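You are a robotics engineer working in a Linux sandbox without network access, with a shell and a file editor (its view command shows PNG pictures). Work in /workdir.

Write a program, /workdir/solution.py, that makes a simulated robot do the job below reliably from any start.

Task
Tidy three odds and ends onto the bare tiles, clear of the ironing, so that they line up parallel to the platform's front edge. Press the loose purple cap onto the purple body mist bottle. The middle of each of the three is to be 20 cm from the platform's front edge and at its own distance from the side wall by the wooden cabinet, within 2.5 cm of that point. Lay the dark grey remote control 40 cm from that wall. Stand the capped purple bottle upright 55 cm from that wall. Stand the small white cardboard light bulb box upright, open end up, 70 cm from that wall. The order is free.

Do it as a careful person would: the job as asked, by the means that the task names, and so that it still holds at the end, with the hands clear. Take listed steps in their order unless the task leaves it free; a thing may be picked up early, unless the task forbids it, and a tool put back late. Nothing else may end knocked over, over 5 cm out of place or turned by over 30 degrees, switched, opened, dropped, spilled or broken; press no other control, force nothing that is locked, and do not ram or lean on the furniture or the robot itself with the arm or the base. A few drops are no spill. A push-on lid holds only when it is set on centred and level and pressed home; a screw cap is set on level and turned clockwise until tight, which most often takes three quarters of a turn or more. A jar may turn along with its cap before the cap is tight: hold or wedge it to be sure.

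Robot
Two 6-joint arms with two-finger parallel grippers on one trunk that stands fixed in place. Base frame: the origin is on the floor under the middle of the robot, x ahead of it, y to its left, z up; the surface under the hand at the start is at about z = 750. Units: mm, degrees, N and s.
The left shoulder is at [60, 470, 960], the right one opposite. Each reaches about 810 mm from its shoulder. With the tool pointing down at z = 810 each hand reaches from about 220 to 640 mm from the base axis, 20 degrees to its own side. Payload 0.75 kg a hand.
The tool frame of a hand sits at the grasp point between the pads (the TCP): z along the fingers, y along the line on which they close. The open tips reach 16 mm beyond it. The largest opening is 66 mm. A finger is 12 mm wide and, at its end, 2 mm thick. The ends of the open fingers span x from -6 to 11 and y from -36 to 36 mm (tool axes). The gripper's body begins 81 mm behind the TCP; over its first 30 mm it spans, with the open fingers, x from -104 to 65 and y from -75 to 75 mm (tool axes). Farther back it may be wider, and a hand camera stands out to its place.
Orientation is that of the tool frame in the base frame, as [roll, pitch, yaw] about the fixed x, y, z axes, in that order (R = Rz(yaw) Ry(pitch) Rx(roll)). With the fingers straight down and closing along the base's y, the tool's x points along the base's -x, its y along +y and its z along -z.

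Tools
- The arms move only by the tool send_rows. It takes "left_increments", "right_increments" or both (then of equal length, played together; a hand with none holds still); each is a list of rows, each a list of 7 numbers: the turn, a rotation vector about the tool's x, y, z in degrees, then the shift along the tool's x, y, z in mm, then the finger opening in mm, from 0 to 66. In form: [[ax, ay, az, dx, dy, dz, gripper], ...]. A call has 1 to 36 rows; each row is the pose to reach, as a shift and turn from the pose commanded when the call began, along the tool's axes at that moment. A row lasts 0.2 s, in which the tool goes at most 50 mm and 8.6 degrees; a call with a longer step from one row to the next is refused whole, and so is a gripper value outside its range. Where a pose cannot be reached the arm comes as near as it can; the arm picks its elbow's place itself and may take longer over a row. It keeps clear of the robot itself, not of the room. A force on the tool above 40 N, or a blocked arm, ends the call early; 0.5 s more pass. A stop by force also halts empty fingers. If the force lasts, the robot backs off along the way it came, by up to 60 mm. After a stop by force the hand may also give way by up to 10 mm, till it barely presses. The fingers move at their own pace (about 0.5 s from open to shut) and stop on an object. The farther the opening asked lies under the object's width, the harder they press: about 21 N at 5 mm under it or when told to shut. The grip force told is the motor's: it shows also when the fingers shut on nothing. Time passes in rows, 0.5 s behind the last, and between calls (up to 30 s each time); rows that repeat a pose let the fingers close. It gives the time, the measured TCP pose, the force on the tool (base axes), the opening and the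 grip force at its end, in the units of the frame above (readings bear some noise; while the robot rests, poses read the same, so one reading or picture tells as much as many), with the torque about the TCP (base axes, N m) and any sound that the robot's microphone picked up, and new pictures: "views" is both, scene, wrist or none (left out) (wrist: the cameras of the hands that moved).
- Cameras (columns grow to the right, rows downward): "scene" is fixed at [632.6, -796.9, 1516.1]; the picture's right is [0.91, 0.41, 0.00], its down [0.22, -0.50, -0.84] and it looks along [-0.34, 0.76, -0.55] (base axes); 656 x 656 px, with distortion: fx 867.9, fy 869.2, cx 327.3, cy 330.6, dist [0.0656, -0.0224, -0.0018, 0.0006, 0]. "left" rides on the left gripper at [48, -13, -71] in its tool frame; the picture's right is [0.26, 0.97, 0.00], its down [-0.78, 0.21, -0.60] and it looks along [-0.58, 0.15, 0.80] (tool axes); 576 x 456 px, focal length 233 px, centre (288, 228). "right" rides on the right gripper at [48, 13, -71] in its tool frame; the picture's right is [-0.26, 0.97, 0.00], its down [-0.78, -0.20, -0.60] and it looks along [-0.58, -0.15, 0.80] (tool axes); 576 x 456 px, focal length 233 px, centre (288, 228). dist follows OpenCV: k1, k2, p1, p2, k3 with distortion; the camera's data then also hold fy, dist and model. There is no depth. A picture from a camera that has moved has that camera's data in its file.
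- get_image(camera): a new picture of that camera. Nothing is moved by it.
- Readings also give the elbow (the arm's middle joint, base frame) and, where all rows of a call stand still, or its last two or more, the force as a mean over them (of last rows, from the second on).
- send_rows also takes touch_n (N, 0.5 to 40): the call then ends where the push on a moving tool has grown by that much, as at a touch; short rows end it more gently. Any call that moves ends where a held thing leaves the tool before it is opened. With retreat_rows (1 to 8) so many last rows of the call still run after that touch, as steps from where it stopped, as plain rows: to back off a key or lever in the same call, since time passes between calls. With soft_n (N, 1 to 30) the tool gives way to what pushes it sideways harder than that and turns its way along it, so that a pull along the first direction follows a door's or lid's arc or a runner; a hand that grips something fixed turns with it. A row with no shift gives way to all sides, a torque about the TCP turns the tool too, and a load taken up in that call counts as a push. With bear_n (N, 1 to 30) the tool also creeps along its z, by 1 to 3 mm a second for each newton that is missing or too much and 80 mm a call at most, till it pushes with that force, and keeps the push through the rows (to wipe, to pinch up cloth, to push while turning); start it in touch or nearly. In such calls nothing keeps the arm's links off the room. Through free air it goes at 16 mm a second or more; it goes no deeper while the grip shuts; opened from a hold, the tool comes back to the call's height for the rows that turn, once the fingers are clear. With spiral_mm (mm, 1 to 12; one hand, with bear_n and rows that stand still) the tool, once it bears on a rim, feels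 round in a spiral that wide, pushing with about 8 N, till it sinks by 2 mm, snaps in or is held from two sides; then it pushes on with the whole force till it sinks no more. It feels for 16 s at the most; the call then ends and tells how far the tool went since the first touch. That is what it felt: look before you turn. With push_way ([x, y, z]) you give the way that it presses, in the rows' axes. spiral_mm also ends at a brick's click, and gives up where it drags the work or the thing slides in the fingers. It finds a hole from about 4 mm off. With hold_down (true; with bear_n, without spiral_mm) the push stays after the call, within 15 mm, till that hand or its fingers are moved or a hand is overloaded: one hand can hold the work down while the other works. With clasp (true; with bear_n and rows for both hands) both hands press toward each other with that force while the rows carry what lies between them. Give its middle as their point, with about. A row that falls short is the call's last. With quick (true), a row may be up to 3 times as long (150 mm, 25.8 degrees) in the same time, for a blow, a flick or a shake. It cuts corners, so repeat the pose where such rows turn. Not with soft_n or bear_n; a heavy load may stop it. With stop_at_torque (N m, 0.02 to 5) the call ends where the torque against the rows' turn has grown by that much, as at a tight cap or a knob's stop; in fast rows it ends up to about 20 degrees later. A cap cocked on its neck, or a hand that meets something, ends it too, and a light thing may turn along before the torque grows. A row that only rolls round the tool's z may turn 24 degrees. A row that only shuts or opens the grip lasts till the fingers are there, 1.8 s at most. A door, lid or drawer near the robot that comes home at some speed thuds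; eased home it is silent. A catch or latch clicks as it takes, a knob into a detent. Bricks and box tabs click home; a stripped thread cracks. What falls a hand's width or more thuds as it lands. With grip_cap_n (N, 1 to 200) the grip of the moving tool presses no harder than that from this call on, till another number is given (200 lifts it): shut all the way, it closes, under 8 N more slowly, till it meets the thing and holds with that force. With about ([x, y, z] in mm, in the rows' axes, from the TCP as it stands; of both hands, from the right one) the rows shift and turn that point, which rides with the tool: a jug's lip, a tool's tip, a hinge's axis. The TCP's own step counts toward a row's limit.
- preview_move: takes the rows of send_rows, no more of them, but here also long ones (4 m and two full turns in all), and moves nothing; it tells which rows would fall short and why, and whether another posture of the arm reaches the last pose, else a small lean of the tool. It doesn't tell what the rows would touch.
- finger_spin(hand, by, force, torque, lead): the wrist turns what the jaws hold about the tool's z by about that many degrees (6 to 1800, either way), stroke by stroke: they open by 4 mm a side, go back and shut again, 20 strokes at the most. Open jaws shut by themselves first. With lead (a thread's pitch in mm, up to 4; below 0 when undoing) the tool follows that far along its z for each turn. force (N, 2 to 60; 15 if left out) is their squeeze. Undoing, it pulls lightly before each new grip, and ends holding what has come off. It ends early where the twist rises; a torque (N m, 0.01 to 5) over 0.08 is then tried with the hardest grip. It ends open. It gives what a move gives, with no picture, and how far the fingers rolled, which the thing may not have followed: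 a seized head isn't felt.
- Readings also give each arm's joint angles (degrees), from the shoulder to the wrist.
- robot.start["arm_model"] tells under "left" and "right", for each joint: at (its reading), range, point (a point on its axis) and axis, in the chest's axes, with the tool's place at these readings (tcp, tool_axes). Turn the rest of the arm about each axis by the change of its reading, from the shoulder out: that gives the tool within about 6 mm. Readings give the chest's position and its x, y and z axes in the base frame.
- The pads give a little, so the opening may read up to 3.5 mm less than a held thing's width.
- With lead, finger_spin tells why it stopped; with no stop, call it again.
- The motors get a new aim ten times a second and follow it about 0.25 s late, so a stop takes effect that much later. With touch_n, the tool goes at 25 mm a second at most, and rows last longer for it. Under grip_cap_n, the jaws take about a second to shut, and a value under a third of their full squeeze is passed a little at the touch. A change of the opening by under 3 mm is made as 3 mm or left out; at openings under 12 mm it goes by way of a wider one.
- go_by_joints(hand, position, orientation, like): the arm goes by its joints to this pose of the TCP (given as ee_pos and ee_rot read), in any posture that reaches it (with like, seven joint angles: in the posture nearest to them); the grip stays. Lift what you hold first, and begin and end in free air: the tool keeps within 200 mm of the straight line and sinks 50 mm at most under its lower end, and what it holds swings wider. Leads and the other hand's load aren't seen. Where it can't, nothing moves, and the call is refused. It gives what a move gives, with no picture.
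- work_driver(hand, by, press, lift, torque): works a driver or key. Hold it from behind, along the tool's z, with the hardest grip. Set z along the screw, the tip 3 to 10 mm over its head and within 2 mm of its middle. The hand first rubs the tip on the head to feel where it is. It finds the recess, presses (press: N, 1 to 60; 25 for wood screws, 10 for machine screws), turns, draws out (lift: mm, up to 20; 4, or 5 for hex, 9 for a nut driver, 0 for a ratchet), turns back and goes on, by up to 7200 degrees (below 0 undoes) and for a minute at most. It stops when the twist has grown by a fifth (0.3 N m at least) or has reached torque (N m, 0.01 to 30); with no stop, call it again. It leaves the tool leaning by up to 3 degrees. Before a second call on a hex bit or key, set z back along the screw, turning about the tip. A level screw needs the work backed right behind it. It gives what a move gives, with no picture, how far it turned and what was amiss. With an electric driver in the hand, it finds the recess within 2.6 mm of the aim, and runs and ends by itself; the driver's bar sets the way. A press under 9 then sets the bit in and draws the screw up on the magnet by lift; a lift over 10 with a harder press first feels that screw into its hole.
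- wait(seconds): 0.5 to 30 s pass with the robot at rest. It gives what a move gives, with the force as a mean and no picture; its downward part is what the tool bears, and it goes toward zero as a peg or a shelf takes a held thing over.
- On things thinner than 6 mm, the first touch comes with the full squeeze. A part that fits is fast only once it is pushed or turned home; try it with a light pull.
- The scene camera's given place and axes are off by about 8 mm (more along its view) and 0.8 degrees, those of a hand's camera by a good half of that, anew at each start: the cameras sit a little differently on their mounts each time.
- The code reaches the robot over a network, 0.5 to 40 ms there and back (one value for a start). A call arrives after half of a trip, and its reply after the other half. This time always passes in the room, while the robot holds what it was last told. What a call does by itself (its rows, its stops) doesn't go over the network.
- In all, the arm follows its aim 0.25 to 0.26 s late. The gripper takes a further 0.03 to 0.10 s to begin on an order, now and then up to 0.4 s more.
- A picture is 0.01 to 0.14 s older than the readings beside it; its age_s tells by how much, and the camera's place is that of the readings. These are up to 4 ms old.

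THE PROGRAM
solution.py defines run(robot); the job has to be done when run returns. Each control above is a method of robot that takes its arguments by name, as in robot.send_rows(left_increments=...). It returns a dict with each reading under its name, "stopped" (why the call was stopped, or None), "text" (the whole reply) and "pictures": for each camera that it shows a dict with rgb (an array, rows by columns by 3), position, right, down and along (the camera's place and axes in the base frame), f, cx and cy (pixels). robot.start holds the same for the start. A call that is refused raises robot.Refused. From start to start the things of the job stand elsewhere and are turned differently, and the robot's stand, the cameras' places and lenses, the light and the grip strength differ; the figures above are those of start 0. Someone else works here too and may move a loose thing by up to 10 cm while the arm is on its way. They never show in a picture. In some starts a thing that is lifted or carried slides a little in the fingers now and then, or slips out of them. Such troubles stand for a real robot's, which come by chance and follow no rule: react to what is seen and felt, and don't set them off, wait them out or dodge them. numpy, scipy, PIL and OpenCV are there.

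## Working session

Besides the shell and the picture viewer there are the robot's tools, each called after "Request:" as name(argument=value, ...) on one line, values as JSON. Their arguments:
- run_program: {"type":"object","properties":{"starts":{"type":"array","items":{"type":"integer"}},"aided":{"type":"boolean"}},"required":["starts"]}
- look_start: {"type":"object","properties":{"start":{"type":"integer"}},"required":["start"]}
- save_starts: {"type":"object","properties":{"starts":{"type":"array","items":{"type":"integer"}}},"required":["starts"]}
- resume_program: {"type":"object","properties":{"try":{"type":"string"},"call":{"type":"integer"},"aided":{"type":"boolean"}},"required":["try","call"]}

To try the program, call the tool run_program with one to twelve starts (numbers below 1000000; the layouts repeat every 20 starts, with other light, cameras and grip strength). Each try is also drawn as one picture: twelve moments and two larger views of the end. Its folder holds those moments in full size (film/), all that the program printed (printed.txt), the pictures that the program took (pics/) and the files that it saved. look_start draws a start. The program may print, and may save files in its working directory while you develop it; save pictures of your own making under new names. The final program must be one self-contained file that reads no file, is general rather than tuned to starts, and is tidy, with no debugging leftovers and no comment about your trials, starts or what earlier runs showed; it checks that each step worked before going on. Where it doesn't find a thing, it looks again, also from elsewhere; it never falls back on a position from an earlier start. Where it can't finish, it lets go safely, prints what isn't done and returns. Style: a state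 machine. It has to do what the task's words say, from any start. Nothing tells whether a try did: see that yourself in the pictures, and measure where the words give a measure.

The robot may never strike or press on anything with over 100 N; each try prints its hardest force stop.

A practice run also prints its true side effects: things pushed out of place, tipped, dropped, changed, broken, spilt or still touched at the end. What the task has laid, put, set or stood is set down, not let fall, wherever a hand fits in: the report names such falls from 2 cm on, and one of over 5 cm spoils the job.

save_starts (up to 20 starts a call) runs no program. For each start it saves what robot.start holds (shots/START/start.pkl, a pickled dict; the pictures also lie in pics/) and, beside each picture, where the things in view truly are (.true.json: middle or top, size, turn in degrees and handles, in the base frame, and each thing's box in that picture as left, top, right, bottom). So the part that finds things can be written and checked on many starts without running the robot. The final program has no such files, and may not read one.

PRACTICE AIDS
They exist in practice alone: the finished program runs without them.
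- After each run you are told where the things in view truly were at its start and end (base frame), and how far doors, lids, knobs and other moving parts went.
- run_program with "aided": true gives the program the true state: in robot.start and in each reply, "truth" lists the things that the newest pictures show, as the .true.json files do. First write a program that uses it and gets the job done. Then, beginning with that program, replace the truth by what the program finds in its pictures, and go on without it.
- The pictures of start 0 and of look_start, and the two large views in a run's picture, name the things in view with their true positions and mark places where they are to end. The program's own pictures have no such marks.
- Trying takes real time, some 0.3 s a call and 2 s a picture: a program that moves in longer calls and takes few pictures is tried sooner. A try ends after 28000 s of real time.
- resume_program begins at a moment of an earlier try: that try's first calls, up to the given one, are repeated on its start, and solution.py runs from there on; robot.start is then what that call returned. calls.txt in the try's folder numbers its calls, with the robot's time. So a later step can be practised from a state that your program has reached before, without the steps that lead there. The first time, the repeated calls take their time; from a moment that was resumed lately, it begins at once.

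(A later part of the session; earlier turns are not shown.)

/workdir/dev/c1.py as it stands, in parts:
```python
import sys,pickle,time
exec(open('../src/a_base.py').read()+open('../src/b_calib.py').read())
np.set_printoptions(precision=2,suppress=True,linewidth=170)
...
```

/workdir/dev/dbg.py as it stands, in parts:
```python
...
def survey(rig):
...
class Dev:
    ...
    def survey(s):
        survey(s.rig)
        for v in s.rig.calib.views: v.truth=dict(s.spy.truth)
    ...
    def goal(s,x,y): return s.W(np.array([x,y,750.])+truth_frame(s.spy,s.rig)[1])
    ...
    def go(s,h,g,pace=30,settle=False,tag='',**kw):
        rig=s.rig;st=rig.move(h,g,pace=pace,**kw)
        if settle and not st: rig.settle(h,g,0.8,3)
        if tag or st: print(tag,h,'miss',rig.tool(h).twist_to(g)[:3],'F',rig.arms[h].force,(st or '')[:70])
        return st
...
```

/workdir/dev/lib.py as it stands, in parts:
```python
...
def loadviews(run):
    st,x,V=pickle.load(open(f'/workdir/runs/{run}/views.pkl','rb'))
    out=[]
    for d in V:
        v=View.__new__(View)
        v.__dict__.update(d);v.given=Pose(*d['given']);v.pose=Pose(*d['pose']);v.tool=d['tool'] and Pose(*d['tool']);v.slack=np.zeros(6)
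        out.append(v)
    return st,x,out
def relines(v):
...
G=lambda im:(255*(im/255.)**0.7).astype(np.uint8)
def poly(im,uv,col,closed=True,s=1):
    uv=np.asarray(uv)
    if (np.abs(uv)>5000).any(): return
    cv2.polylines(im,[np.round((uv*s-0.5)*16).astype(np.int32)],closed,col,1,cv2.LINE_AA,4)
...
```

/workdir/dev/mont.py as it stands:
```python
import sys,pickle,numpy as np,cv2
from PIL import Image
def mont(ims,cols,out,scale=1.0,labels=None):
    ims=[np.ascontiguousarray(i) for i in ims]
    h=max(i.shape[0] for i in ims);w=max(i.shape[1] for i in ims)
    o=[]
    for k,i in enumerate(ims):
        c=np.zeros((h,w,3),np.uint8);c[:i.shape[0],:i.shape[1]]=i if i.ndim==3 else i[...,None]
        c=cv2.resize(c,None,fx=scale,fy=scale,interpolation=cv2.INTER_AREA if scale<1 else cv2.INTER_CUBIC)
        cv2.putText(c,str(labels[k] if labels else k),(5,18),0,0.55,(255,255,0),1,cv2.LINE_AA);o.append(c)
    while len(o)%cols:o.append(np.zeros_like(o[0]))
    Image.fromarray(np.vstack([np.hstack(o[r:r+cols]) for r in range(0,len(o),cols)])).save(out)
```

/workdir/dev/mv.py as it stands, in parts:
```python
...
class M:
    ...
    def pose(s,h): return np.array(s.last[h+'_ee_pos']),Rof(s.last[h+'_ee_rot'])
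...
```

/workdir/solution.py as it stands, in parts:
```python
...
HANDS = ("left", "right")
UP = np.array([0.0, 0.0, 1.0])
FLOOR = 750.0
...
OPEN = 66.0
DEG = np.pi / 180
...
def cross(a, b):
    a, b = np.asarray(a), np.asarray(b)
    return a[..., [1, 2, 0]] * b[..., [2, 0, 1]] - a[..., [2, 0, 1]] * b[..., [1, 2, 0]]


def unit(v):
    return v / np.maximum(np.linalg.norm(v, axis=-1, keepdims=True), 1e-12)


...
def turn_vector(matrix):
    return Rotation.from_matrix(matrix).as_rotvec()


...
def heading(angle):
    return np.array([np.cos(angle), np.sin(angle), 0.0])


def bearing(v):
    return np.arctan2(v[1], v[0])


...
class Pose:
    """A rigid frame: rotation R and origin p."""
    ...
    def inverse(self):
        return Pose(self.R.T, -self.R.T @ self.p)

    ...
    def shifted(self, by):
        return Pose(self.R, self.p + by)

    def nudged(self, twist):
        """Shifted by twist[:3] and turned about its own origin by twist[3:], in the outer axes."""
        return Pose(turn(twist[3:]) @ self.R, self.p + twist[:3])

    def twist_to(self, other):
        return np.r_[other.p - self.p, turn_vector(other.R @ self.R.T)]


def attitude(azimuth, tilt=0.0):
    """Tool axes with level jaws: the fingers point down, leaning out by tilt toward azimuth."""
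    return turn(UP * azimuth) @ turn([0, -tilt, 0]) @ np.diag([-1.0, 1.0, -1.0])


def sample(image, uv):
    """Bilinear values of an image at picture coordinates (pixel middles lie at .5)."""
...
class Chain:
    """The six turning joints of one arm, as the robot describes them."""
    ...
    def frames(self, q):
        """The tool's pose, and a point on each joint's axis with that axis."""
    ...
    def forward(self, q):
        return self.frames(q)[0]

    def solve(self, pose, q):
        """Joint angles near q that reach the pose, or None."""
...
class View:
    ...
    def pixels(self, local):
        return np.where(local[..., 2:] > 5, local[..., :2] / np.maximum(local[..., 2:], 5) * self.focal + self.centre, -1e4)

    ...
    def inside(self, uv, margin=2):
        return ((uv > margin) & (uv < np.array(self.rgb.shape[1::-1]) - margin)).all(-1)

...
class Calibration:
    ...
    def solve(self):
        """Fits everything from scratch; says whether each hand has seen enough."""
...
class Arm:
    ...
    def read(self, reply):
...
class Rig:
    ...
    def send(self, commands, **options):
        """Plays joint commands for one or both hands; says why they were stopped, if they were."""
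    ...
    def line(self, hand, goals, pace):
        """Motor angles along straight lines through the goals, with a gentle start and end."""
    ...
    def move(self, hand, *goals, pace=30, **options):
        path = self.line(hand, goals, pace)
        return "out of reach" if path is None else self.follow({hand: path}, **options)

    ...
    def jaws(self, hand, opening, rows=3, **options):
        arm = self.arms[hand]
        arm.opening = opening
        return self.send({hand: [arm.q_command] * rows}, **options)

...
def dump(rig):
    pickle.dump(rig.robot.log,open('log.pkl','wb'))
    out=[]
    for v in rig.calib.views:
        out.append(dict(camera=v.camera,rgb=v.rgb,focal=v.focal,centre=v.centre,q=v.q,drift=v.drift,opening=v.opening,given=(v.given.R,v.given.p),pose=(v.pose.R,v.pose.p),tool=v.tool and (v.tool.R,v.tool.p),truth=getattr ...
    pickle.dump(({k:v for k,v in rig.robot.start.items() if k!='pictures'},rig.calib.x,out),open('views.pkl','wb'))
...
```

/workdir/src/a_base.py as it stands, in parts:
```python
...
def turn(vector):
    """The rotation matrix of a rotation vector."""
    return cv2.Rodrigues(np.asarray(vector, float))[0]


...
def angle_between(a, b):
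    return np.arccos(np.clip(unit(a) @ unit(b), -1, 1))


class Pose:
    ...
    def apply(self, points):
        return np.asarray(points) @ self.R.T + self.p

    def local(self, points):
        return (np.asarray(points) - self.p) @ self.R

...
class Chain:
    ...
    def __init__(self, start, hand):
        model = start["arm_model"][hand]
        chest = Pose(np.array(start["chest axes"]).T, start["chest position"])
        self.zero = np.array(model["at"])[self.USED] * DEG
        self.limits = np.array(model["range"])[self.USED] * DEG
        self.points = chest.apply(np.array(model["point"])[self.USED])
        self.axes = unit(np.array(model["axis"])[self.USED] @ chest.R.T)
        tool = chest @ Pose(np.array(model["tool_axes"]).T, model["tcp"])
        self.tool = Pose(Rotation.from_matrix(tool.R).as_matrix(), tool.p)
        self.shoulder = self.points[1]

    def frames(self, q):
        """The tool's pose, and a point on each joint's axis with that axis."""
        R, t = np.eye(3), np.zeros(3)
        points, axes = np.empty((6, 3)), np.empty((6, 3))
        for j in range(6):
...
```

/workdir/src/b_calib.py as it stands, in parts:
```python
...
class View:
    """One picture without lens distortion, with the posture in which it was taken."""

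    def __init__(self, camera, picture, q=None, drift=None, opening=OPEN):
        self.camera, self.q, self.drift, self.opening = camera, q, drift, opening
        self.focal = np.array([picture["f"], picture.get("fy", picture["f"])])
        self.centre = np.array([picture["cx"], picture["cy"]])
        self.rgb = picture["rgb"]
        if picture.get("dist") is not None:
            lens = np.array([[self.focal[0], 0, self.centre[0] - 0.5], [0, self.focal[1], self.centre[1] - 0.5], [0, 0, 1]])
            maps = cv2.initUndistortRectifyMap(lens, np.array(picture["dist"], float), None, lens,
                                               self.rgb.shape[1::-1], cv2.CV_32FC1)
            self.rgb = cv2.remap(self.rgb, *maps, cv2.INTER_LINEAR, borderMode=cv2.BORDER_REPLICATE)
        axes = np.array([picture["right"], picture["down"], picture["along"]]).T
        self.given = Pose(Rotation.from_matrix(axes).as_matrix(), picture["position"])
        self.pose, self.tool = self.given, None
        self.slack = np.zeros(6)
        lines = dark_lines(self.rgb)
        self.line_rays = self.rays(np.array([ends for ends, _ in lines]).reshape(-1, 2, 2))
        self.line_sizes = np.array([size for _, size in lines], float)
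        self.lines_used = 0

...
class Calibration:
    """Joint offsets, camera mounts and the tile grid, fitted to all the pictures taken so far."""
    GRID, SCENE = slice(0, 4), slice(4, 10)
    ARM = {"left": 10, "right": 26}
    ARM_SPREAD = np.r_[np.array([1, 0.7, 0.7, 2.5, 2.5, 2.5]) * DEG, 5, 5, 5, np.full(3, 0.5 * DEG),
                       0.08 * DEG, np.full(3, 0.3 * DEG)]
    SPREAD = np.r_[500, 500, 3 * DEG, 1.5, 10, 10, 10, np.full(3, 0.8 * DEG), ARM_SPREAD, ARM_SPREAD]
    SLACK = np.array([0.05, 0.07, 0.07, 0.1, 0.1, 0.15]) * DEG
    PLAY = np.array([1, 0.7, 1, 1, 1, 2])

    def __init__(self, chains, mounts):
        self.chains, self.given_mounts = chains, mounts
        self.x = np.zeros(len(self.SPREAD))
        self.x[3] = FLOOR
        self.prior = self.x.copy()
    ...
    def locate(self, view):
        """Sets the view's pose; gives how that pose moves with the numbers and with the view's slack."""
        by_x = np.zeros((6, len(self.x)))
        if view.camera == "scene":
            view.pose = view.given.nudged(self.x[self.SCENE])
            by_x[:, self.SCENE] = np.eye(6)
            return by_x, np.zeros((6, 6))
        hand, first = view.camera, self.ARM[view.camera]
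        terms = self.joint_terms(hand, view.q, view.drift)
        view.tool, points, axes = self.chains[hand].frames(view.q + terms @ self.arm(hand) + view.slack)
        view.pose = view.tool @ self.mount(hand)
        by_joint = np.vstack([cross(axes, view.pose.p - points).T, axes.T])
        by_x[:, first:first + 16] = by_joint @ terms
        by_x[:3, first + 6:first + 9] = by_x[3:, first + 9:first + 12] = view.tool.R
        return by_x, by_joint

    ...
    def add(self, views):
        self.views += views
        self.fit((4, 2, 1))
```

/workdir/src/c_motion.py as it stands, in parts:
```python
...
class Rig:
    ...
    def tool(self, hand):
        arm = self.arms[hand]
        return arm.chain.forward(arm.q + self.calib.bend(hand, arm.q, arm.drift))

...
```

View /workdir/tmp/a.png

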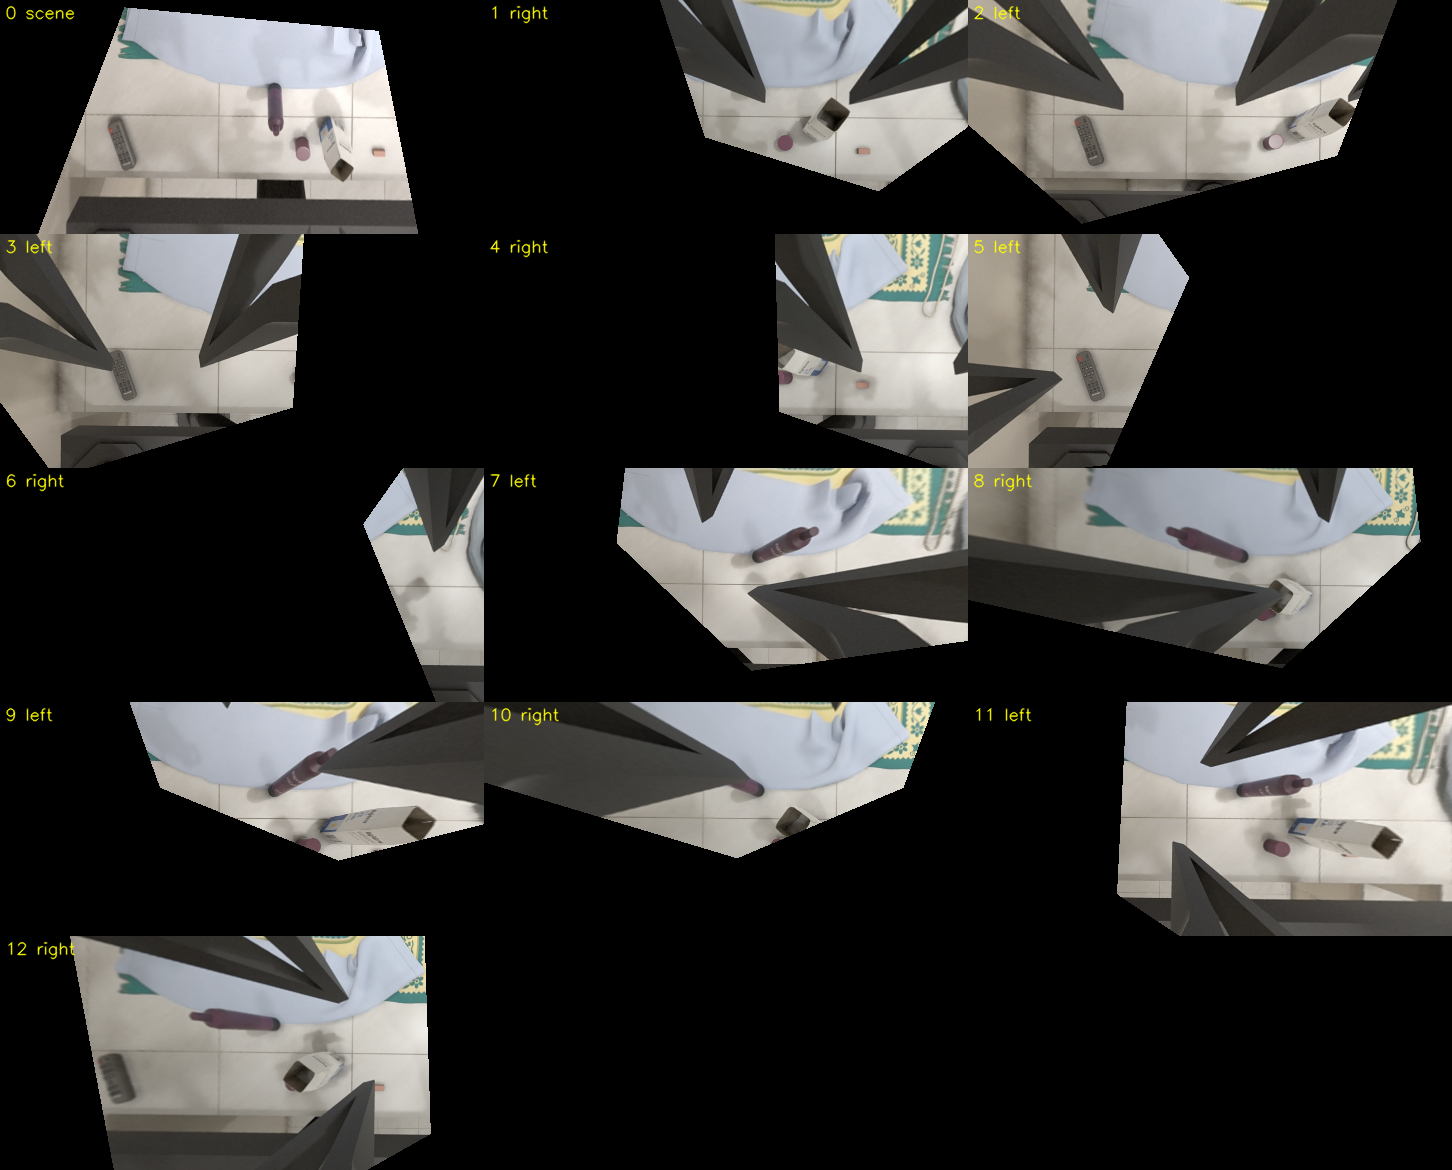

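```bash
cd /workdir/dev; cat > o3.py <<'E'
from lib import *
st,x,V=loadviews('011_start3');st,x,V2=loadviews('010_start0')
SEC=np.array([[16.5,-2,7.5,2.5],[0,-8,12,10],[-20,-15.5,17,20],[-40,-24,23,36],[-62,-32,27,46]])
def finger(w,s):
    return np.array([[xx,s*(w/2+yy),z] for z,a,b,t in SEC for xx in(a,b) for yy in(0,t)])
ims=[]
for v in [V[11],V[12],V[22],V[26],V2[23],V[18]]:
    im=G(v.rgb)
    for s in(1,-1):
        P=v.pose.local(v.tool.apply(finger(v.opening,s)));print(P[:,2].min())
        uv=P[:,:2]/np.maximum(P[:,2:],3)*v.focal+v.centre
        poly(im,cv2.convexHull(np.clip(uv,-4000,4000).astype(np.float32))[:,0],(255,0,0))
    ims.append(im)
mont(ims,3,'../tmp/a.png',0.9)
E
python o3.py | head -3
```

```text
22.722648986956617
6.752689918300201
1.7501110413040473
```

View /workdir/tmp/a.png

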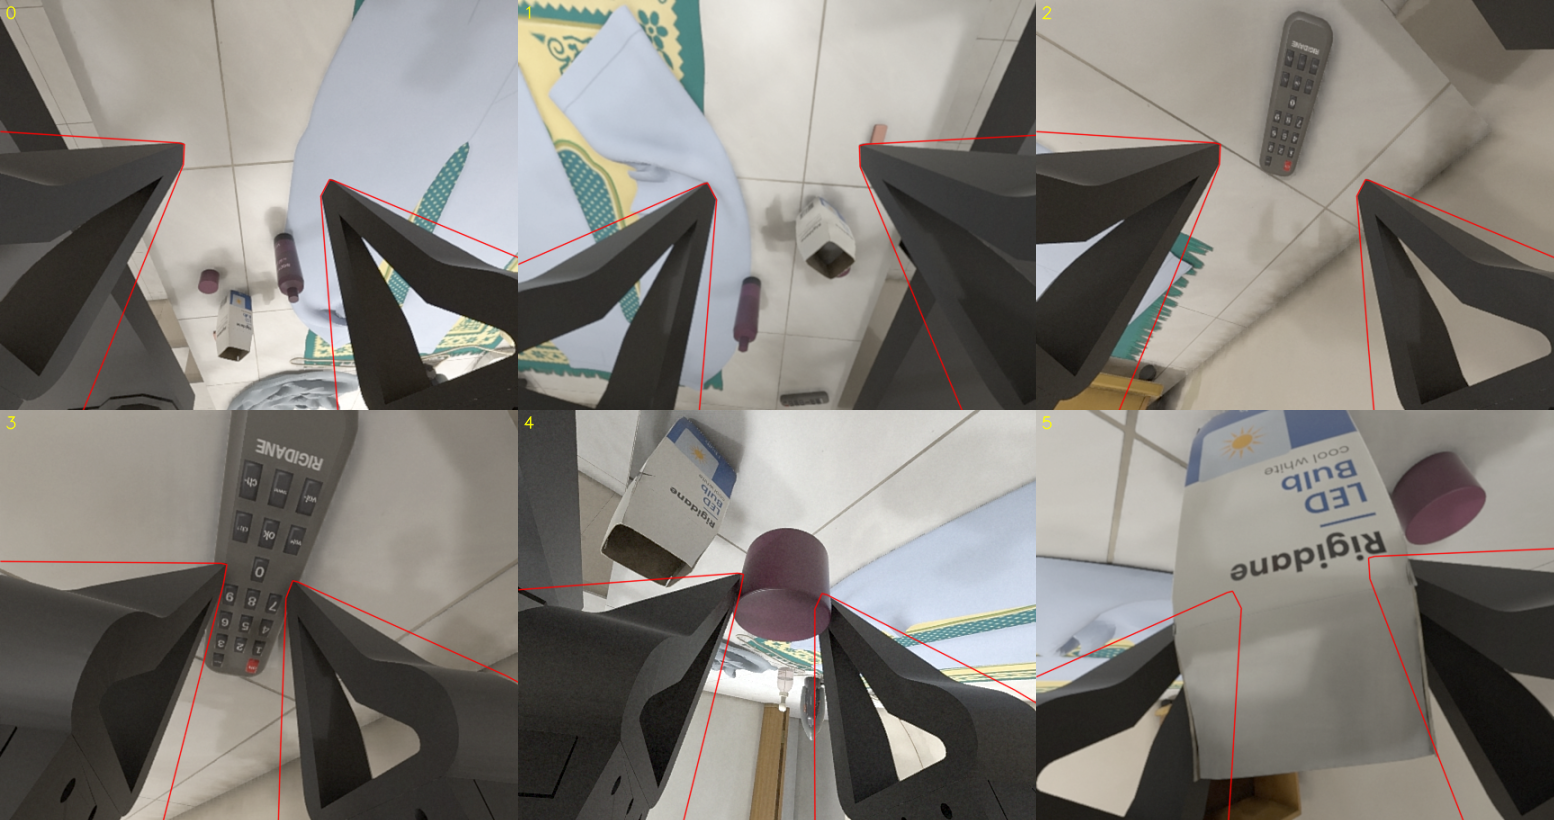

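```bash
cd /workdir/dev; cat > o4.py <<'E'
from lib import *
st,x,V=loadviews('011_start3')
SEC=np.array([[16.5,-2,7.5,2.5],[0,-8,12,10],[-20,-15,17,20],[-40,-21,23,36],[-62,-26,27,46]])
def finger(w,s):
    return np.array([[xx,s*(w/2+yy),z] for z,a,b,t in SEC for xx in(a,b) for yy in(0,t)])
base={'left':V[11],'right':V[12]}
X,Y=np.meshgrid(np.arange(700,150,-5.),np.arange(750,-550,-5.),indexing='ij')
def cover(h,T):
    v=base[h];m=v.tool.inverse()@v.pose;mask=np.zeros((456,576),np.uint8)
    for s in(1,-1):
        P=m.local(finger(66,s));uv=P[:,:2]/np.maximum(P[:,2:],3)*v.focal+v.centre
        cv2.fillConvexPoly(mask,cv2.convexHull(np.clip(uv,-4000,4000).astype(np.int32)),1)
    ok=np.ones(X.shape,bool)
    for z in(750,870):
        uv=v.pixels((T@m).local(np.dstack([X,Y,X*0+z])));ok&=v.inside(uv,8)&(sample(mask,uv)==0)
    return ok
sets={'A':[((400,330,1100),-85,-10),((420,170,1150),0,0)],
      'B':[((420,400,1120),-90,-20),((440,170,1130),0,5)],
      'C':[((420,400,1120),-90,-20),((400,170,1150),15,-5),((480,280,1100),-20,10)],
      'D':[((420,430,1130),-90,-25),((400,150,1130),-90,-15)]}
ims=[];lab=[]
for k,S in sets.items():
    tot=0
    for p,az,t in S:
        for h,s in(('left',1),('right',-1)):
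            T=Pose(attitude(s*az*DEG,t*DEG),[p[0],s*p[1],p[2]]);c=Chain(st,h);q=c.solve(T,c.zero)
            if s==1: print(k,p,None if q is None else q/DEG)
            tot=tot+cover(h,T)
    im=np.array([[255,0,0],[255,160,0],[0,160,0],[0,220,120],[0,255,255],[200,255,255],[255,255,255]],np.uint8)[tot]
    im[(X==210)|(X==600)|(Y==630)|(Y==-430)]=0
    ims.append(im);lab.append(k)
mont(ims,2,'../tmp/a.png',2.0,lab)
E
python o4.py
cd ..; cat > dev/e8.py <<'E'
def sync(rig,h):
    arm=rig.arms[h];p=arm.chain.forward(arm.q)
    r=rig.robot.go_by_joints(hand=h,position=p.p.tolist(),orientation=Rotation.from_matrix(p.R).as_euler('xyz',degrees=True).tolist())
    arm.command,arm.q_command=p,arm.q.copy();arm.read(r);arm.bias[:]=0
    print('sync',h,(arm.q_command-arm.q)/DEG*10,r['clock'])
def body(d,spy,rig):
    for h in HANDS: sync(rig,h)
    d.survey();go=d.go
    for h in HANDS: print(h,'bias*10',rig.arms[h].bias/DEG*10,rig.arms[h].stiction*10)
    rig.move('right',Pose(attitude(20*DEG),[300,-380,1050]))
    h='left';arm=rig.arms[h]
    for p,t in(((400,170),25),((400,170),0),((330,130),40)):
        b=d.goal(*p);R=attitude(bearing(b-arm.chain.shoulder),t*DEG);g=Pose(R,b+UP*15)
        go(h,g.shifted(UP*200));rig.jaws(h,0);go(h,g.shifted(UP*15),tag='over');go(h,g,5,tag='touch')
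        print(h,'bias*10',arm.bias/DEG*10,arm.stiction*10)
        for k in range(6):
            q=arm.chain.solve(arm.command.shifted(-UP*4),arm.q_command);st=rig.send({h:[q]*2})
            T,pts,ax=arm.chain.frames(arm.q);tau=cross(ax,(T.p+16*T.R[:,2]-pts)/1000)@arm.force
            print('  lead*10',(arm.q_command-arm.q)/DEG*10,'F',arm.force,'tau',tau,'tool',rig.tool(h).twist_to(g)[:3],st)
            if st or arm.force[2]>28:break
        go(h,g.shifted(UP*200),learn=False);rig.jaws(h,66);sync(rig,h)
E
cat src/*.py dev/dbg.py dev/e8.py > solution.py
```

```text
A (400, 330, 1100) [ 27.    5.5  76.1  -8.7 103.6 -59.7]
A (420, 170, 1150) None
B (420, 400, 1120) [ 21.    6.1  73.2 -19.6 107.2 -73.7]
B (440, 170, 1130) [ 39.6  31.6  29.6  -3.5 115.   38. ]
C (420, 400, 1120) [ 21.    6.1  73.2 -19.6 107.2 -73.7]
C (400, 170, 1150) [ 39.6  35.7  17.5   5.4 129.6  57.9]
C (480, 280, 1100) [24.7 14.5 63.7 -0.8 91.9  4.6]
D (420, 430, 1130) [ 19.1   5.2  73.7 -24.9 108.1 -77.3]
D (400, 150, 1130) None
```

View /workdir/tmp/a.png

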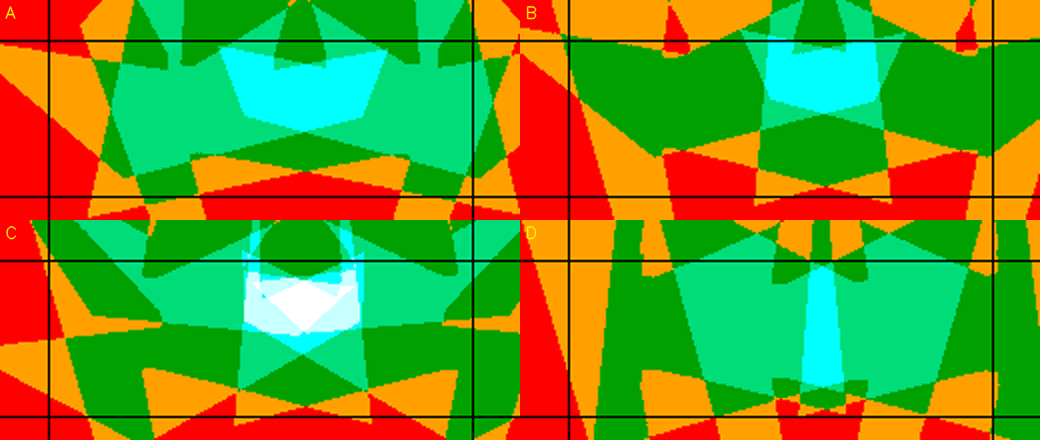

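Request:
run_program(starts=[0], aided=true)

```text
start 0: the program ran to its end; ended at 72 s after 48 calls; force stops 1, the hardest at 40 N; side effects: none; picture: runs/013_start0/film.png
truly, at the start (base frame, mm): body mist bottle middle [432.0, 27.0, 818.0], turned 69.0 degrees; remote control middle [374.0, 424.0, 759.0], turned -70.0 degrees; tiled platform top [770.0, -70.0, 750.0], turned -90.0 degrees; light bulb box middle [262.0, -140.0, 809.0], turned 170.0 degrees; body mist cap middle [320.0, -50.0, 766.0], turned -90.0 degrees; pink eraser middle [300.0, -280.0, 755.0], turned -90.0 degrees
truly, at the end (base frame, mm): body mist bottle middle [432.0, 27.0, 818.0], turned 69.0 degrees; remote control middle [374.0, 424.0, 759.0], turned -70.0 degrees; tiled platform top [770.0, -70.0, 750.0], turned -90.0 degrees; light bulb box middle [262.0, -140.0, 809.0], turned 170.0 degrees; body mist cap middle [320.0, -50.0, 766.0], turned -90.0 degrees; pink eraser middle [300.0, -280.0, 755.0], turned -90.0 degrees
 -0.3] play 0.01 lines 17
   right off [-0.3  0.1 -0.   0.7 -0.8  1.5] mount [ 2.4  1.6 -5.6] [ 0.5 -0.  -0. ] play -0.03 lines 15
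left bias*10 [  2.6 -11.1  -5.8  -1.4   0.5   1.8] [10.   9.6 10.2  9.9 10.2 10.5]
right bias*10 [  2.9 -10.8  -3.9  -2.2   2.4  -1.8] [10.   9.5 10.1 10.  10.1 10.1]
over left miss [-0.3 -0.2  1.9] F [ 2.2 -4.1  5.2] 
touch left miss [ 1.1 -0.9 -3.7] F [-2.2  2.6 15.1] 
left bias*10 [-0.7 -8.9 -3.6  3.7 -3.2 -4.4] [10.   9.6 10.3  4.1 10.3  4. ]
  lead*10 [ -0.8  10.2  -1.2   1.1 -10.8  -0.8] F [-8.9  7.2 24.6] tau [ 0.2 -8.9 -1.4  0.   0.1 -0. ] tool [ 0.7 -0.8 -3.6] None
  lead*10 [ -1.1  15.5  -1.7   2.4 -12.5  -2.3] F [-12.6   8.6  30.7] tau [  0.9 -11.   -1.4   0.1   0.2  -0. ] tool [ 0.1 -0.1 -3.3] None
sync left [ 0.  -1.8  1.  -0.1 -1.1  0.1] 42.1
over left miss [-1.2  0.9 -0.3] F [ 3.7 -3.8  5.5] 
touch left miss [-0.6  0.1 -1.3] F [ 4.6 -3.9 10.6] 
left bias*10 [  0.4 -13.   -1.9   1.8  -2.1  -1.5] [10.   9.6 11.7  4.1 10.8  4. ]
  lead*10 [ 0.5  4.   2.4  2.6 -8.3 -1.3] F [ 4.  -2.3 17.9] tau [-0.4 -9.1 -5.9 -0.2 -0.9  0. ] tool [-0.7  0.1 -1.2] None
  lead*10 [  0.6   9.    2.6   2.6 -13.4  -1.2] F [-0.1  0.2 23.6] tau [ -0.  -10.7  -5.2  -0.    0.1   0. ] tool [-0.8  0.1 -1.2] None
  lead*10 [  0.6  14.4   1.7   2.6 -16.9  -1.1] F [-2.5  2.8 30.5] tau [ -0.2 -13.1  -5.3  -0.1   0.9  -0. ] tool [-0.9  0.1 -1.1] None
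sync left [ 0.4 -2.2  0.3  0.9 -0.1  1.2] 56.6
over left miss [-0.  -0.8  0.2] F [-6.1  8.8  7.1] 
touch left miss [-5.   6.3 -3.8] F [-6.4  6.8  7.9] 
left bias*10 [ 1.6 -9.7 -7.5  8.8 -1.2 -6.9] [10.   9.9  4.   4.  10.8  4. ]
  lead*10 [  1.5   4.4  -7.9  13.6  -3.5 -10.6] F [-10.3  10.6  15.4] tau [ 0.7 -4.   2.5 -0.1  0.2 -0. ] tool [-5.5  7.4 -3.2] None
  lead*10 [  2.1   8.8  -8.2  14.7  -1.6 -11.5] F [-11.9  16.8  21.7] tau [-0.5 -5.7  3.4  0.1  0.3  0. ] tool [-6.9  8.5 -3. ] None
  lead*10 [ 0.9 13.8 -7.9  9.1 -1.9 -7.7] F [-14.4  17.5  27.8] tau [ 0.2 -8.1  2.7 -0.  -0.3  0. ] tool [-7.8 10.2 -3. ] None
   # 45 ['stopped in row 2 (left hand): the force on the tool passed its limit at 40 N (the readings are from after the stop); the commanded pose is now the measured one']
  lead*10 [ 1.6 -9.7 -7.5  8.8 -1.2 -6.9] F [-6.1  7.6 11.1] tau [ 0.  -3.1  1.4 -0.  -0.   0. ] tool [-9.6 10.6 -3.1] stopped in row 2 (left hand): the force on the tool passed its limit at 40 N (the readings are from after the stop); the commanded pose is now the measured one
sync left [ 0.4 -0.6  0.1  7.4 -2.1 -8.4] 72.4
```

```bash
cd /workdir; head -3 runs/013_start0/printed.txt; python - <<'E'
s=open('src/a_base.py').read()
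s=s.replace('''        self.shoulder = self.points[1]
''','''        self.shoulder = self.points[1]
        self.straight, points, axes = self.frames(np.zeros(6))
        self.sense = np.where(np.abs(axes[:, 2]) > 0.5, np.sign(axes[:, 2]), 1)
        self.crank = angle_between(points[2] - points[1], UP)
        self.lengths = np.linalg.norm(np.diff([*points[[1, 2, 4]], self.straight.p], axis=0), axis=1)
''')
s+='''
    def posture(self, pose):
        """Joint angles for a pose with the elbow up and the wrist bent forward, or None."""
        upper, fore, hand = self.lengths
        wrist = pose.p - hand * pose.R[:, 2] - self.shoulder
        reach = np.linalg.norm(wrist)
        if not 100 < reach < upper + fore:
            return None
        lean, swing = angle_between(wrist, UP), bearing(wrist)
        shoulder = lean - np.arccos((upper ** 2 + reach ** 2 - fore ** 2) / (2 * upper * reach)) - self.crank
        forearm = lean + np.arccos((fore ** 2 + reach ** 2 - upper ** 2) / (2 * fore * reach))
        rest = (turn(UP * swing) @ turn([0, forearm, 0])).T @ pose.R @ self.straight.R.T
        return self.sense * [swing, shoulder, forearm - shoulder, bearing(rest[:, 2]),
                             np.arccos(np.clip(rest[2, 2], -1, 1)), np.arctan2(rest[2, 1], -rest[2, 0])]
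'''
open('src/a_base.py','w').write(s)
E
cd dev; cat > t3.py <<'E'
from lib import *
st,x,V=loadviews('011_start3')
for h in HANDS:
    c=Chain(st,h);print(c.lengths,c.sense,c.crank/DEG)
    for k in range(3):
        q=np.random.uniform([-30,-20,30,-120,20,-150],[70,60,110,120,110,150])*DEG
        t=time.time();p=c.posture(c.forward(q));print((p-q)/DEG*10,time.time()-t)
E
python t3.py
python - <<'E'
import re
s=open('o4.py').read()
a=s.index('sets=');b=s.index('ims=[]')
s=s[:a]+"""sets={'A':[((400,330,1100),-85,-10),((430,200,1100),-10,5),((350,380,1080),0,-20)],
'B':[((390,330,1100),-90,-10),((440,200,1100),-10,10),((370,330,1100),0,-15)],
'C':[((380,330,1090),-95,-10),((440,200,1090),-15,10),((370,400,1100),10,-15)],
'D':[((380,300,1090),-100,-5),((450,200,1090),-15,5),((380,420,1100),20,-15)]}
"""+s[b:]
s=s.replace('q=c.solve(T,c.zero)','q=c.posture(T)')
open('o4.py','w').write(s)
E
python o4.py
```

```text
sync left [ 0.9 -0.6 -0.3 -1.7 -0.4  1.1] 1.4
sync right [-0.4 -2.9 -1.1 -0.4  0.4 -0.5] 2.2
calib True [  2.3 199.9] 0.05 750.1
[305.9 300.  199.7] [-1.  1.  1. -1.  1. -1.] 11.228401514552779
[-0.  -0.1  0.3  0.2 -0.2 -0.3] 0.0004754066467285156
[ 0.3 -0.2  0.5 -0.1 -0.3 -0.1] 0.0003986358642578125
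[ 0.2 -0.1  0.5 -0.3 -0.2  0.3] 0.00020813941955566406
[305.9 300.  199.7] [1. 1. 1. 1. 1. 1.] 11.218349311753817
[-0.   0.3 -0.4 -0.   0.1  0.2] 0.00019669532775878906
[ 0.  -0.1  0.1 -0.1 -0.1  0.2] 0.0001995563507080078
[-0.1  0.  -0.3 -0.6  0.   0.8] 0.0001609325408935547
A (400, 330, 1100) [ 27.    5.5  76.1  -8.7 103.6 -59.7]
A (430, 200, 1100) [37.1 18.5 57.4 -2.3 99.7 26.6]
A (350, 380, 1080) [ 14.1   1.9  86.2   5.2 111.3  15.1]
B (390, 330, 1100) [ 27.9   3.2  79.1  -9.1 102.3 -63.7]
B (440, 200, 1100) [37.4 16.5 60.8 -4.6 93.8 26.7]
B (370, 330, 1100) [ 21.2   6.   76.2   5.8 111.8  22.6]
C (380, 330, 1090) [ 28.9   0.7  84.1  -9.3  99.2 -67.4]
C (440, 200, 1090) [37.  15.8 63.9 -3.7 91.1 21.6]
C (370, 400, 1100) [  9.6   1.6  81.7   5.4 110.8  20.8]
D (380, 300, 1090) [ 30.6   2.   82.1  -4.8  97.7 -70. ]
D (450, 200, 1090) [35.5 21.9 54.1 -1.8 99.4 20. ]
D (380, 420, 1100) [  5.    2.4  80.8   6.7 110.4  26.6]
```

View /workdir/tmp/a.png

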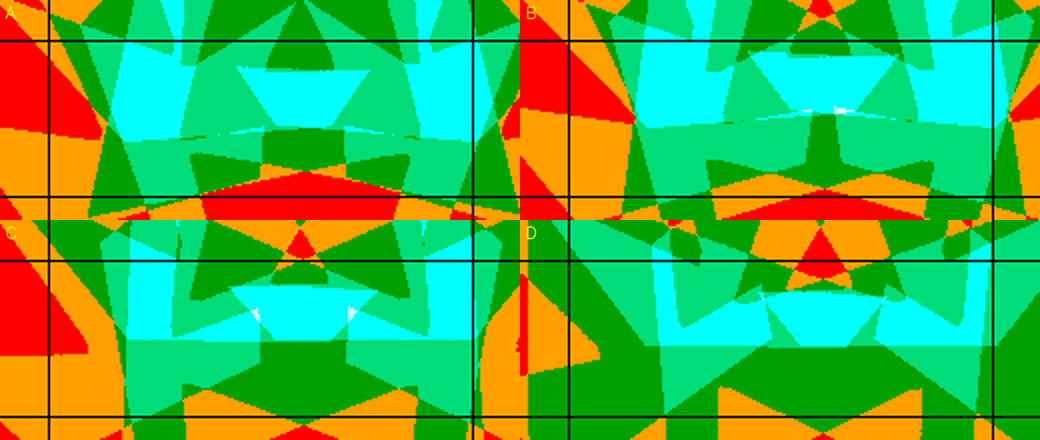

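```bash
cd /workdir; cat > src/c_motion.py <<'E'


# ---------------------------------------------------------------- motion

class Setback(Exception):
    """A step did not work out; the text says which."""


class Arm:
    """Keeps track of one arm's command, its joints and the friction that lies between the two."""
    SAG = np.array([0, -1.0, -1.0, 0, 0, 0])

    def __init__(self, hand, start):
        self.hand, self.chain = hand, Chain(start, hand)
        self.q = self.chain.zero.copy()
        self.drift, self.bias, self.stiction = np.zeros(6), np.zeros(6), np.ones(6)
        self.doubt = np.tile(np.diag([(0.4 * DEG) ** 2, 0.2 ** 2]), (6, 1, 1))
        self.opening = OPEN
        self.read(start)
        self.command_is_reading()

    def read(self, reply):
        rot = Rotation.from_euler("xyz", reply[self.hand + "_ee_rot"], degrees=True).as_matrix()
        self.reading = Pose(rot, reply[self.hand + "_ee_pos"])
        rough = np.array(reply[self.hand + "_joint angles"])[Chain.USED] * DEG
        q = self.chain.solve(self.reading, rough)
        q = rough if q is None or np.abs(q - rough).max() > DEG else q
        self.moved, self.q = q - self.q, q
        self.drift = np.clip(self.drift + np.where(np.abs(self.moved) > 0.08 * DEG, self.moved / (0.2 * DEG), 0), -1, 1)
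        self.width, self.grip = reply[self.hand + "_grip_width"], reply[self.hand + "_grip_force"]
        self.force = np.array(reply[self.hand + "_force"])

    def command_is_reading(self):
        self.command, self.q_command = self.reading, self.q.copy()
        self.doubt[:, 0, 0] += (0.2 * DEG) ** 2

    def band(self, q):
        """How far each joint trails its command; the shoulder's friction grows with the reach."""
        tool = self.chain.forward(q)
        reach = np.linalg.norm((tool.p - 100 * tool.R[:, 2] - self.chain.shoulder)[:2])
        return np.array([0.11, 0.3 + 0.0019 * reach, 0.42, 0.1, 0.22, 0.2]) * DEG

    def ahead(self, q, way):
        """The command under which the joints just arrive at q, each moving its way (-1, 0 or 1)."""
        return q + self.bias + self.band(q) * (self.SAG + self.stiction * way)

    def learn_friction(self):
        """A joint that has just moved trails by its whole dead band, a resting one by less."""
        lead, band = self.q_command - self.ahead(self.q, 0), self.band(self.q)
        self.doubt[:, 0, 0] += (0.03 * DEG) ** 2 + (0.006 * np.linalg.norm(self.moved)) ** 2
        self.doubt[:, 1, 1] += 0.015 ** 2
        for j in range(6):
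            resting = abs(self.moved[j]) < 0.15 * DEG
            way = np.sign(lead[j] if resting else self.moved[j])
            surprise = lead[j] - way * band[j] * self.stiction[j]
            if not resting or surprise * way > 0:
                seen = np.array([1, way * band[j]])
                gain = self.doubt[j] @ seen / (seen @ self.doubt[j] @ seen + (0.07 * DEG) ** 2)
                self.bias[j] += gain[0] * surprise
                self.stiction[j] = np.clip(self.stiction[j] + gain[1] * surprise, 0.4, 1.8)
                self.doubt[j] -= np.outer(gain, seen @ self.doubt[j])

    def lead(self, path):
        """The joint commands that make the joints follow a path of joint angles."""
        commands, last, command = [], self.q, self.q_command
        for q in path:
            command = np.where(np.abs(q - last) > 0.04 * DEG, self.ahead(q, np.sign(q - last)), command + q - last)
            commands.append(command)
            last = q
        return commands

    def steps(self, commands):
        """The poses of joint commands, with more put in where a step would be too long for one row."""
        poses = [self.command]
        for q in commands:
            last = poses[-1]
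            twist = last.twist_to(self.chain.forward(q))
            count = 1 + int(max(np.linalg.norm(twist[:3]) / 48, np.linalg.norm(twist[3:]) / (8 * DEG)))
            poses += [last.nudged(twist * k / count) for k in range(1, count + 1)]
        return poses[1:]

    def row(self, pose):
        step = self.command.inverse() @ pose
        return [*(turn_vector(step.R) / DEG).tolist(), *step.p.tolist(), float(self.opening)]


def eased(rows):
    """Shares of a way that starts and ends gently and is nowhere faster than one in so many rows."""
    count = int(np.ceil(1.25 * rows + 1e-6))
    share = np.arange(1, count + 1) / count
    return share - 0.04 * np.sin(2 * np.pi * share)


class Rig:
    """The robot as seen through its calibration: all poses here are true poses."""

    def __init__(self, robot):
        self.robot = robot
        start = robot.start
        self.arms = {hand: Arm(hand, start) for hand in HANDS}
        views = [self.view(hand, start) for hand in HANDS]
        mounts = {view.camera: self.arms[view.camera].reading.inverse() @ view.given for view in views}
        self.calib = Calibration({hand: arm.chain for hand, arm in self.arms.items()}, mounts)
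        self.calib.views += views
        self.heard = []

    def view(self, hand, reply):
        arm = self.arms[hand]
        return View(hand, reply["pictures"][hand], arm.q.copy(), arm.drift.copy(), arm.width)

    def take(self, *hands):
        return [self.view(hand, self.robot.get_image(camera=hand)) for hand in hands]

    def look(self, hand):
        view, = self.take(hand)
        self.calib.add([view])
        return view

    def tool(self, hand):
        arm = self.arms[hand]
        return arm.chain.forward(arm.q + self.calib.bend(hand, arm.q, arm.drift))

    def take_command(self):
        """The command at the start is unknown, so each hand is sent to where it already is."""
        for hand, arm in self.arms.items():
            angles = Rotation.from_matrix(arm.reading.R).as_euler("xyz", degrees=True)
            arm.command_is_reading()
            arm.read(self.robot.go_by_joints(hand=hand, position=arm.reading.p.tolist(), orientation=angles.tolist()))

    def send(self, commands, **options):
        """Plays joint commands for one or both hands."""
        poses = {hand: self.arms[hand].steps(path) for hand, path in commands.items()}
        count = max(len(path) for path in poses.values())
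        for first in range(0, count, 36):
            parts = {hand: (path + path[-1:] * count)[first:min(first + 36, count)] for hand, path in poses.items()}
            rows = {hand + "_increments": [self.arms[hand].row(pose) for pose in part] for hand, part in parts.items()}
            reply = self.robot.send_rows(**rows, **options)
            self.heard += [line for line in reply["text"].splitlines() if line.startswith("heard")]
            for hand, arm in self.arms.items():
                arm.read(reply)
                if hand in commands and reply["stopped"]:
                    arm.command_is_reading()
                elif hand in commands:
                    arm.command, arm.q_command = parts[hand][-1], commands[hand][-1]
            if reply["stopped"]:
                raise Setback(reply["stopped"])

    def follow(self, paths, free=True):
        """Takes one or both hands through true joint angles; friction is learnt in free air only."""
        commands = {}
        for hand, path in paths.items():
            arm, motors = self.arms[hand], []
            drift, last = arm.drift, arm.q + self.calib.bend(hand, arm.q, arm.drift)
            for q in path:
                drift, last = np.clip(drift + (q - last) / (0.2 * DEG), -1, 1), q
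                motors.append(q - self.calib.bend(hand, q, drift))
            commands[hand] = arm.lead(motors)
        self.send(commands)
        for hand in paths if free else ():
            self.arms[hand].learn_friction()

    def travel(self, goals):
        """Swings one or both hands by their joints, in an arc over the things, to poses high up."""
        paths = {}
        for hand, goal in goals.items():
            arm = self.arms[hand]
            here, there = arm.q + self.calib.bend(hand, arm.q, arm.drift), arm.chain.posture(goal)
            if there is None:
                raise Setback("a pose is out of reach")
            share = eased((np.abs(there - here) / (np.array([4, 4, 5, 7, 6, 7]) * DEG)).max())[:, None]
            arc = min(5 * DEG, np.linalg.norm(goal.p - self.tool(hand).p) / 3000) * np.eye(6)[1]
            paths[hand] = here + share * (there - here) - np.sin(np.pi * share) * arc
        self.follow(paths)

    def move(self, hand, *goals, pace=25, free=True):
        """Moves the tool along straight lines through the goals, by at most pace in a row."""
        arm, at, path = self.arms[hand], self.tool(hand), []
        q = arm.q
        for goal in goals:
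            twist = at.twist_to(goal)
            for share in eased(max(np.linalg.norm(twist[:3]) / pace, np.linalg.norm(twist[3:]) / ((1 + pace / 5) * DEG))):
                q = arm.chain.solve(at.nudged(twist * share), q)
                if q is None:
                    raise Setback("a pose is out of reach")
                path.append(q)
            at = goal
        self.follow({hand: path}, free)

    def settle(self, hand, goal, within=(1.0, 1.0, 1.0), tries=5):
        """Corrects what friction has left over, to within so much ahead, across the jaws and upward."""
        across = goal.R[:, 1]
        for _ in range(tries):
            miss = self.tool(hand).twist_to(goal)
            if (np.abs([cross(across, UP) @ miss[:3], across @ miss[:3], miss[2]]) < within).all():
                break
            self.move(hand, goal, pace=10)

    def lower(self, hand, goal, within=None):
        """Feels its way down to the goal in short steps; says whether it got there unhindered."""
        arm, pushes = self.arms[hand], []
        height = max(self.tool(hand).p[2] - goal.p[2], 1)
        for left in np.linspace(height, 0, int(np.ceil(height / 8)) + 1)[1:]:
            step = goal.shifted(UP * left)
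            self.move(hand, step, pace=6, free=False)
            pushes.append(arm.force[2])
            lag = self.tool(hand).p[2] - step.p[2]
            if lag > 7 or (lag > 1 and pushes[-1] > min(22, np.median(pushes[:-1] or [22]) + 8)):
                self.relax(hand)
                return False
            if left > 0:
                arm.learn_friction()
                if within:
                    self.settle(hand, step, within, tries=2)
        return True

    def bear_down(self, hand, pose, depth):
        """Deepens the command by a step, and takes out what the tool has drifted sideways from the pose."""
        arm = self.arms[hand]
        twist = self.tool(hand).twist_to(pose)
        twist[2] = -depth
        q = arm.chain.solve(arm.command.nudged(twist), arm.q_command)
        if q is None:
            raise Setback("a pose is out of reach")
        self.send({hand: [q] * 2})

    def relax(self, hand):
        arm = self.arms[hand]
        self.send({hand: [arm.ahead(arm.q, 0)]})

    def jaws(self, hand, opening, force=200):
        arm = self.arms[hand]
        arm.opening = opening
        self.send({hand: [arm.q_command] * 5}, grip_cap_n=force)
E
python - <<'E'
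s=open('/workdir/src/b_calib.py').read()
a=s.index('    """One picture without lens');b=s.index('        axes = np.array([picture["right"]')
s=s[:a]+'''    """One picture of a hand's camera, with the posture in which it was taken."""

    def __init__(self, camera, picture, q, drift, opening):
        self.camera, self.q, self.drift, self.opening = camera, q, drift, opening
        self.focal = np.array([picture["f"], picture.get("fy", picture["f"])])
        self.centre = np.array([picture["cx"], picture["cy"]])
        self.rgb = picture["rgb"]
        if picture.get("dist") is not None:
            lens = np.array([[self.focal[0], 0, self.centre[0] - 0.5], [0, self.focal[1], self.centre[1] - 0.5], [0, 0, 1]])
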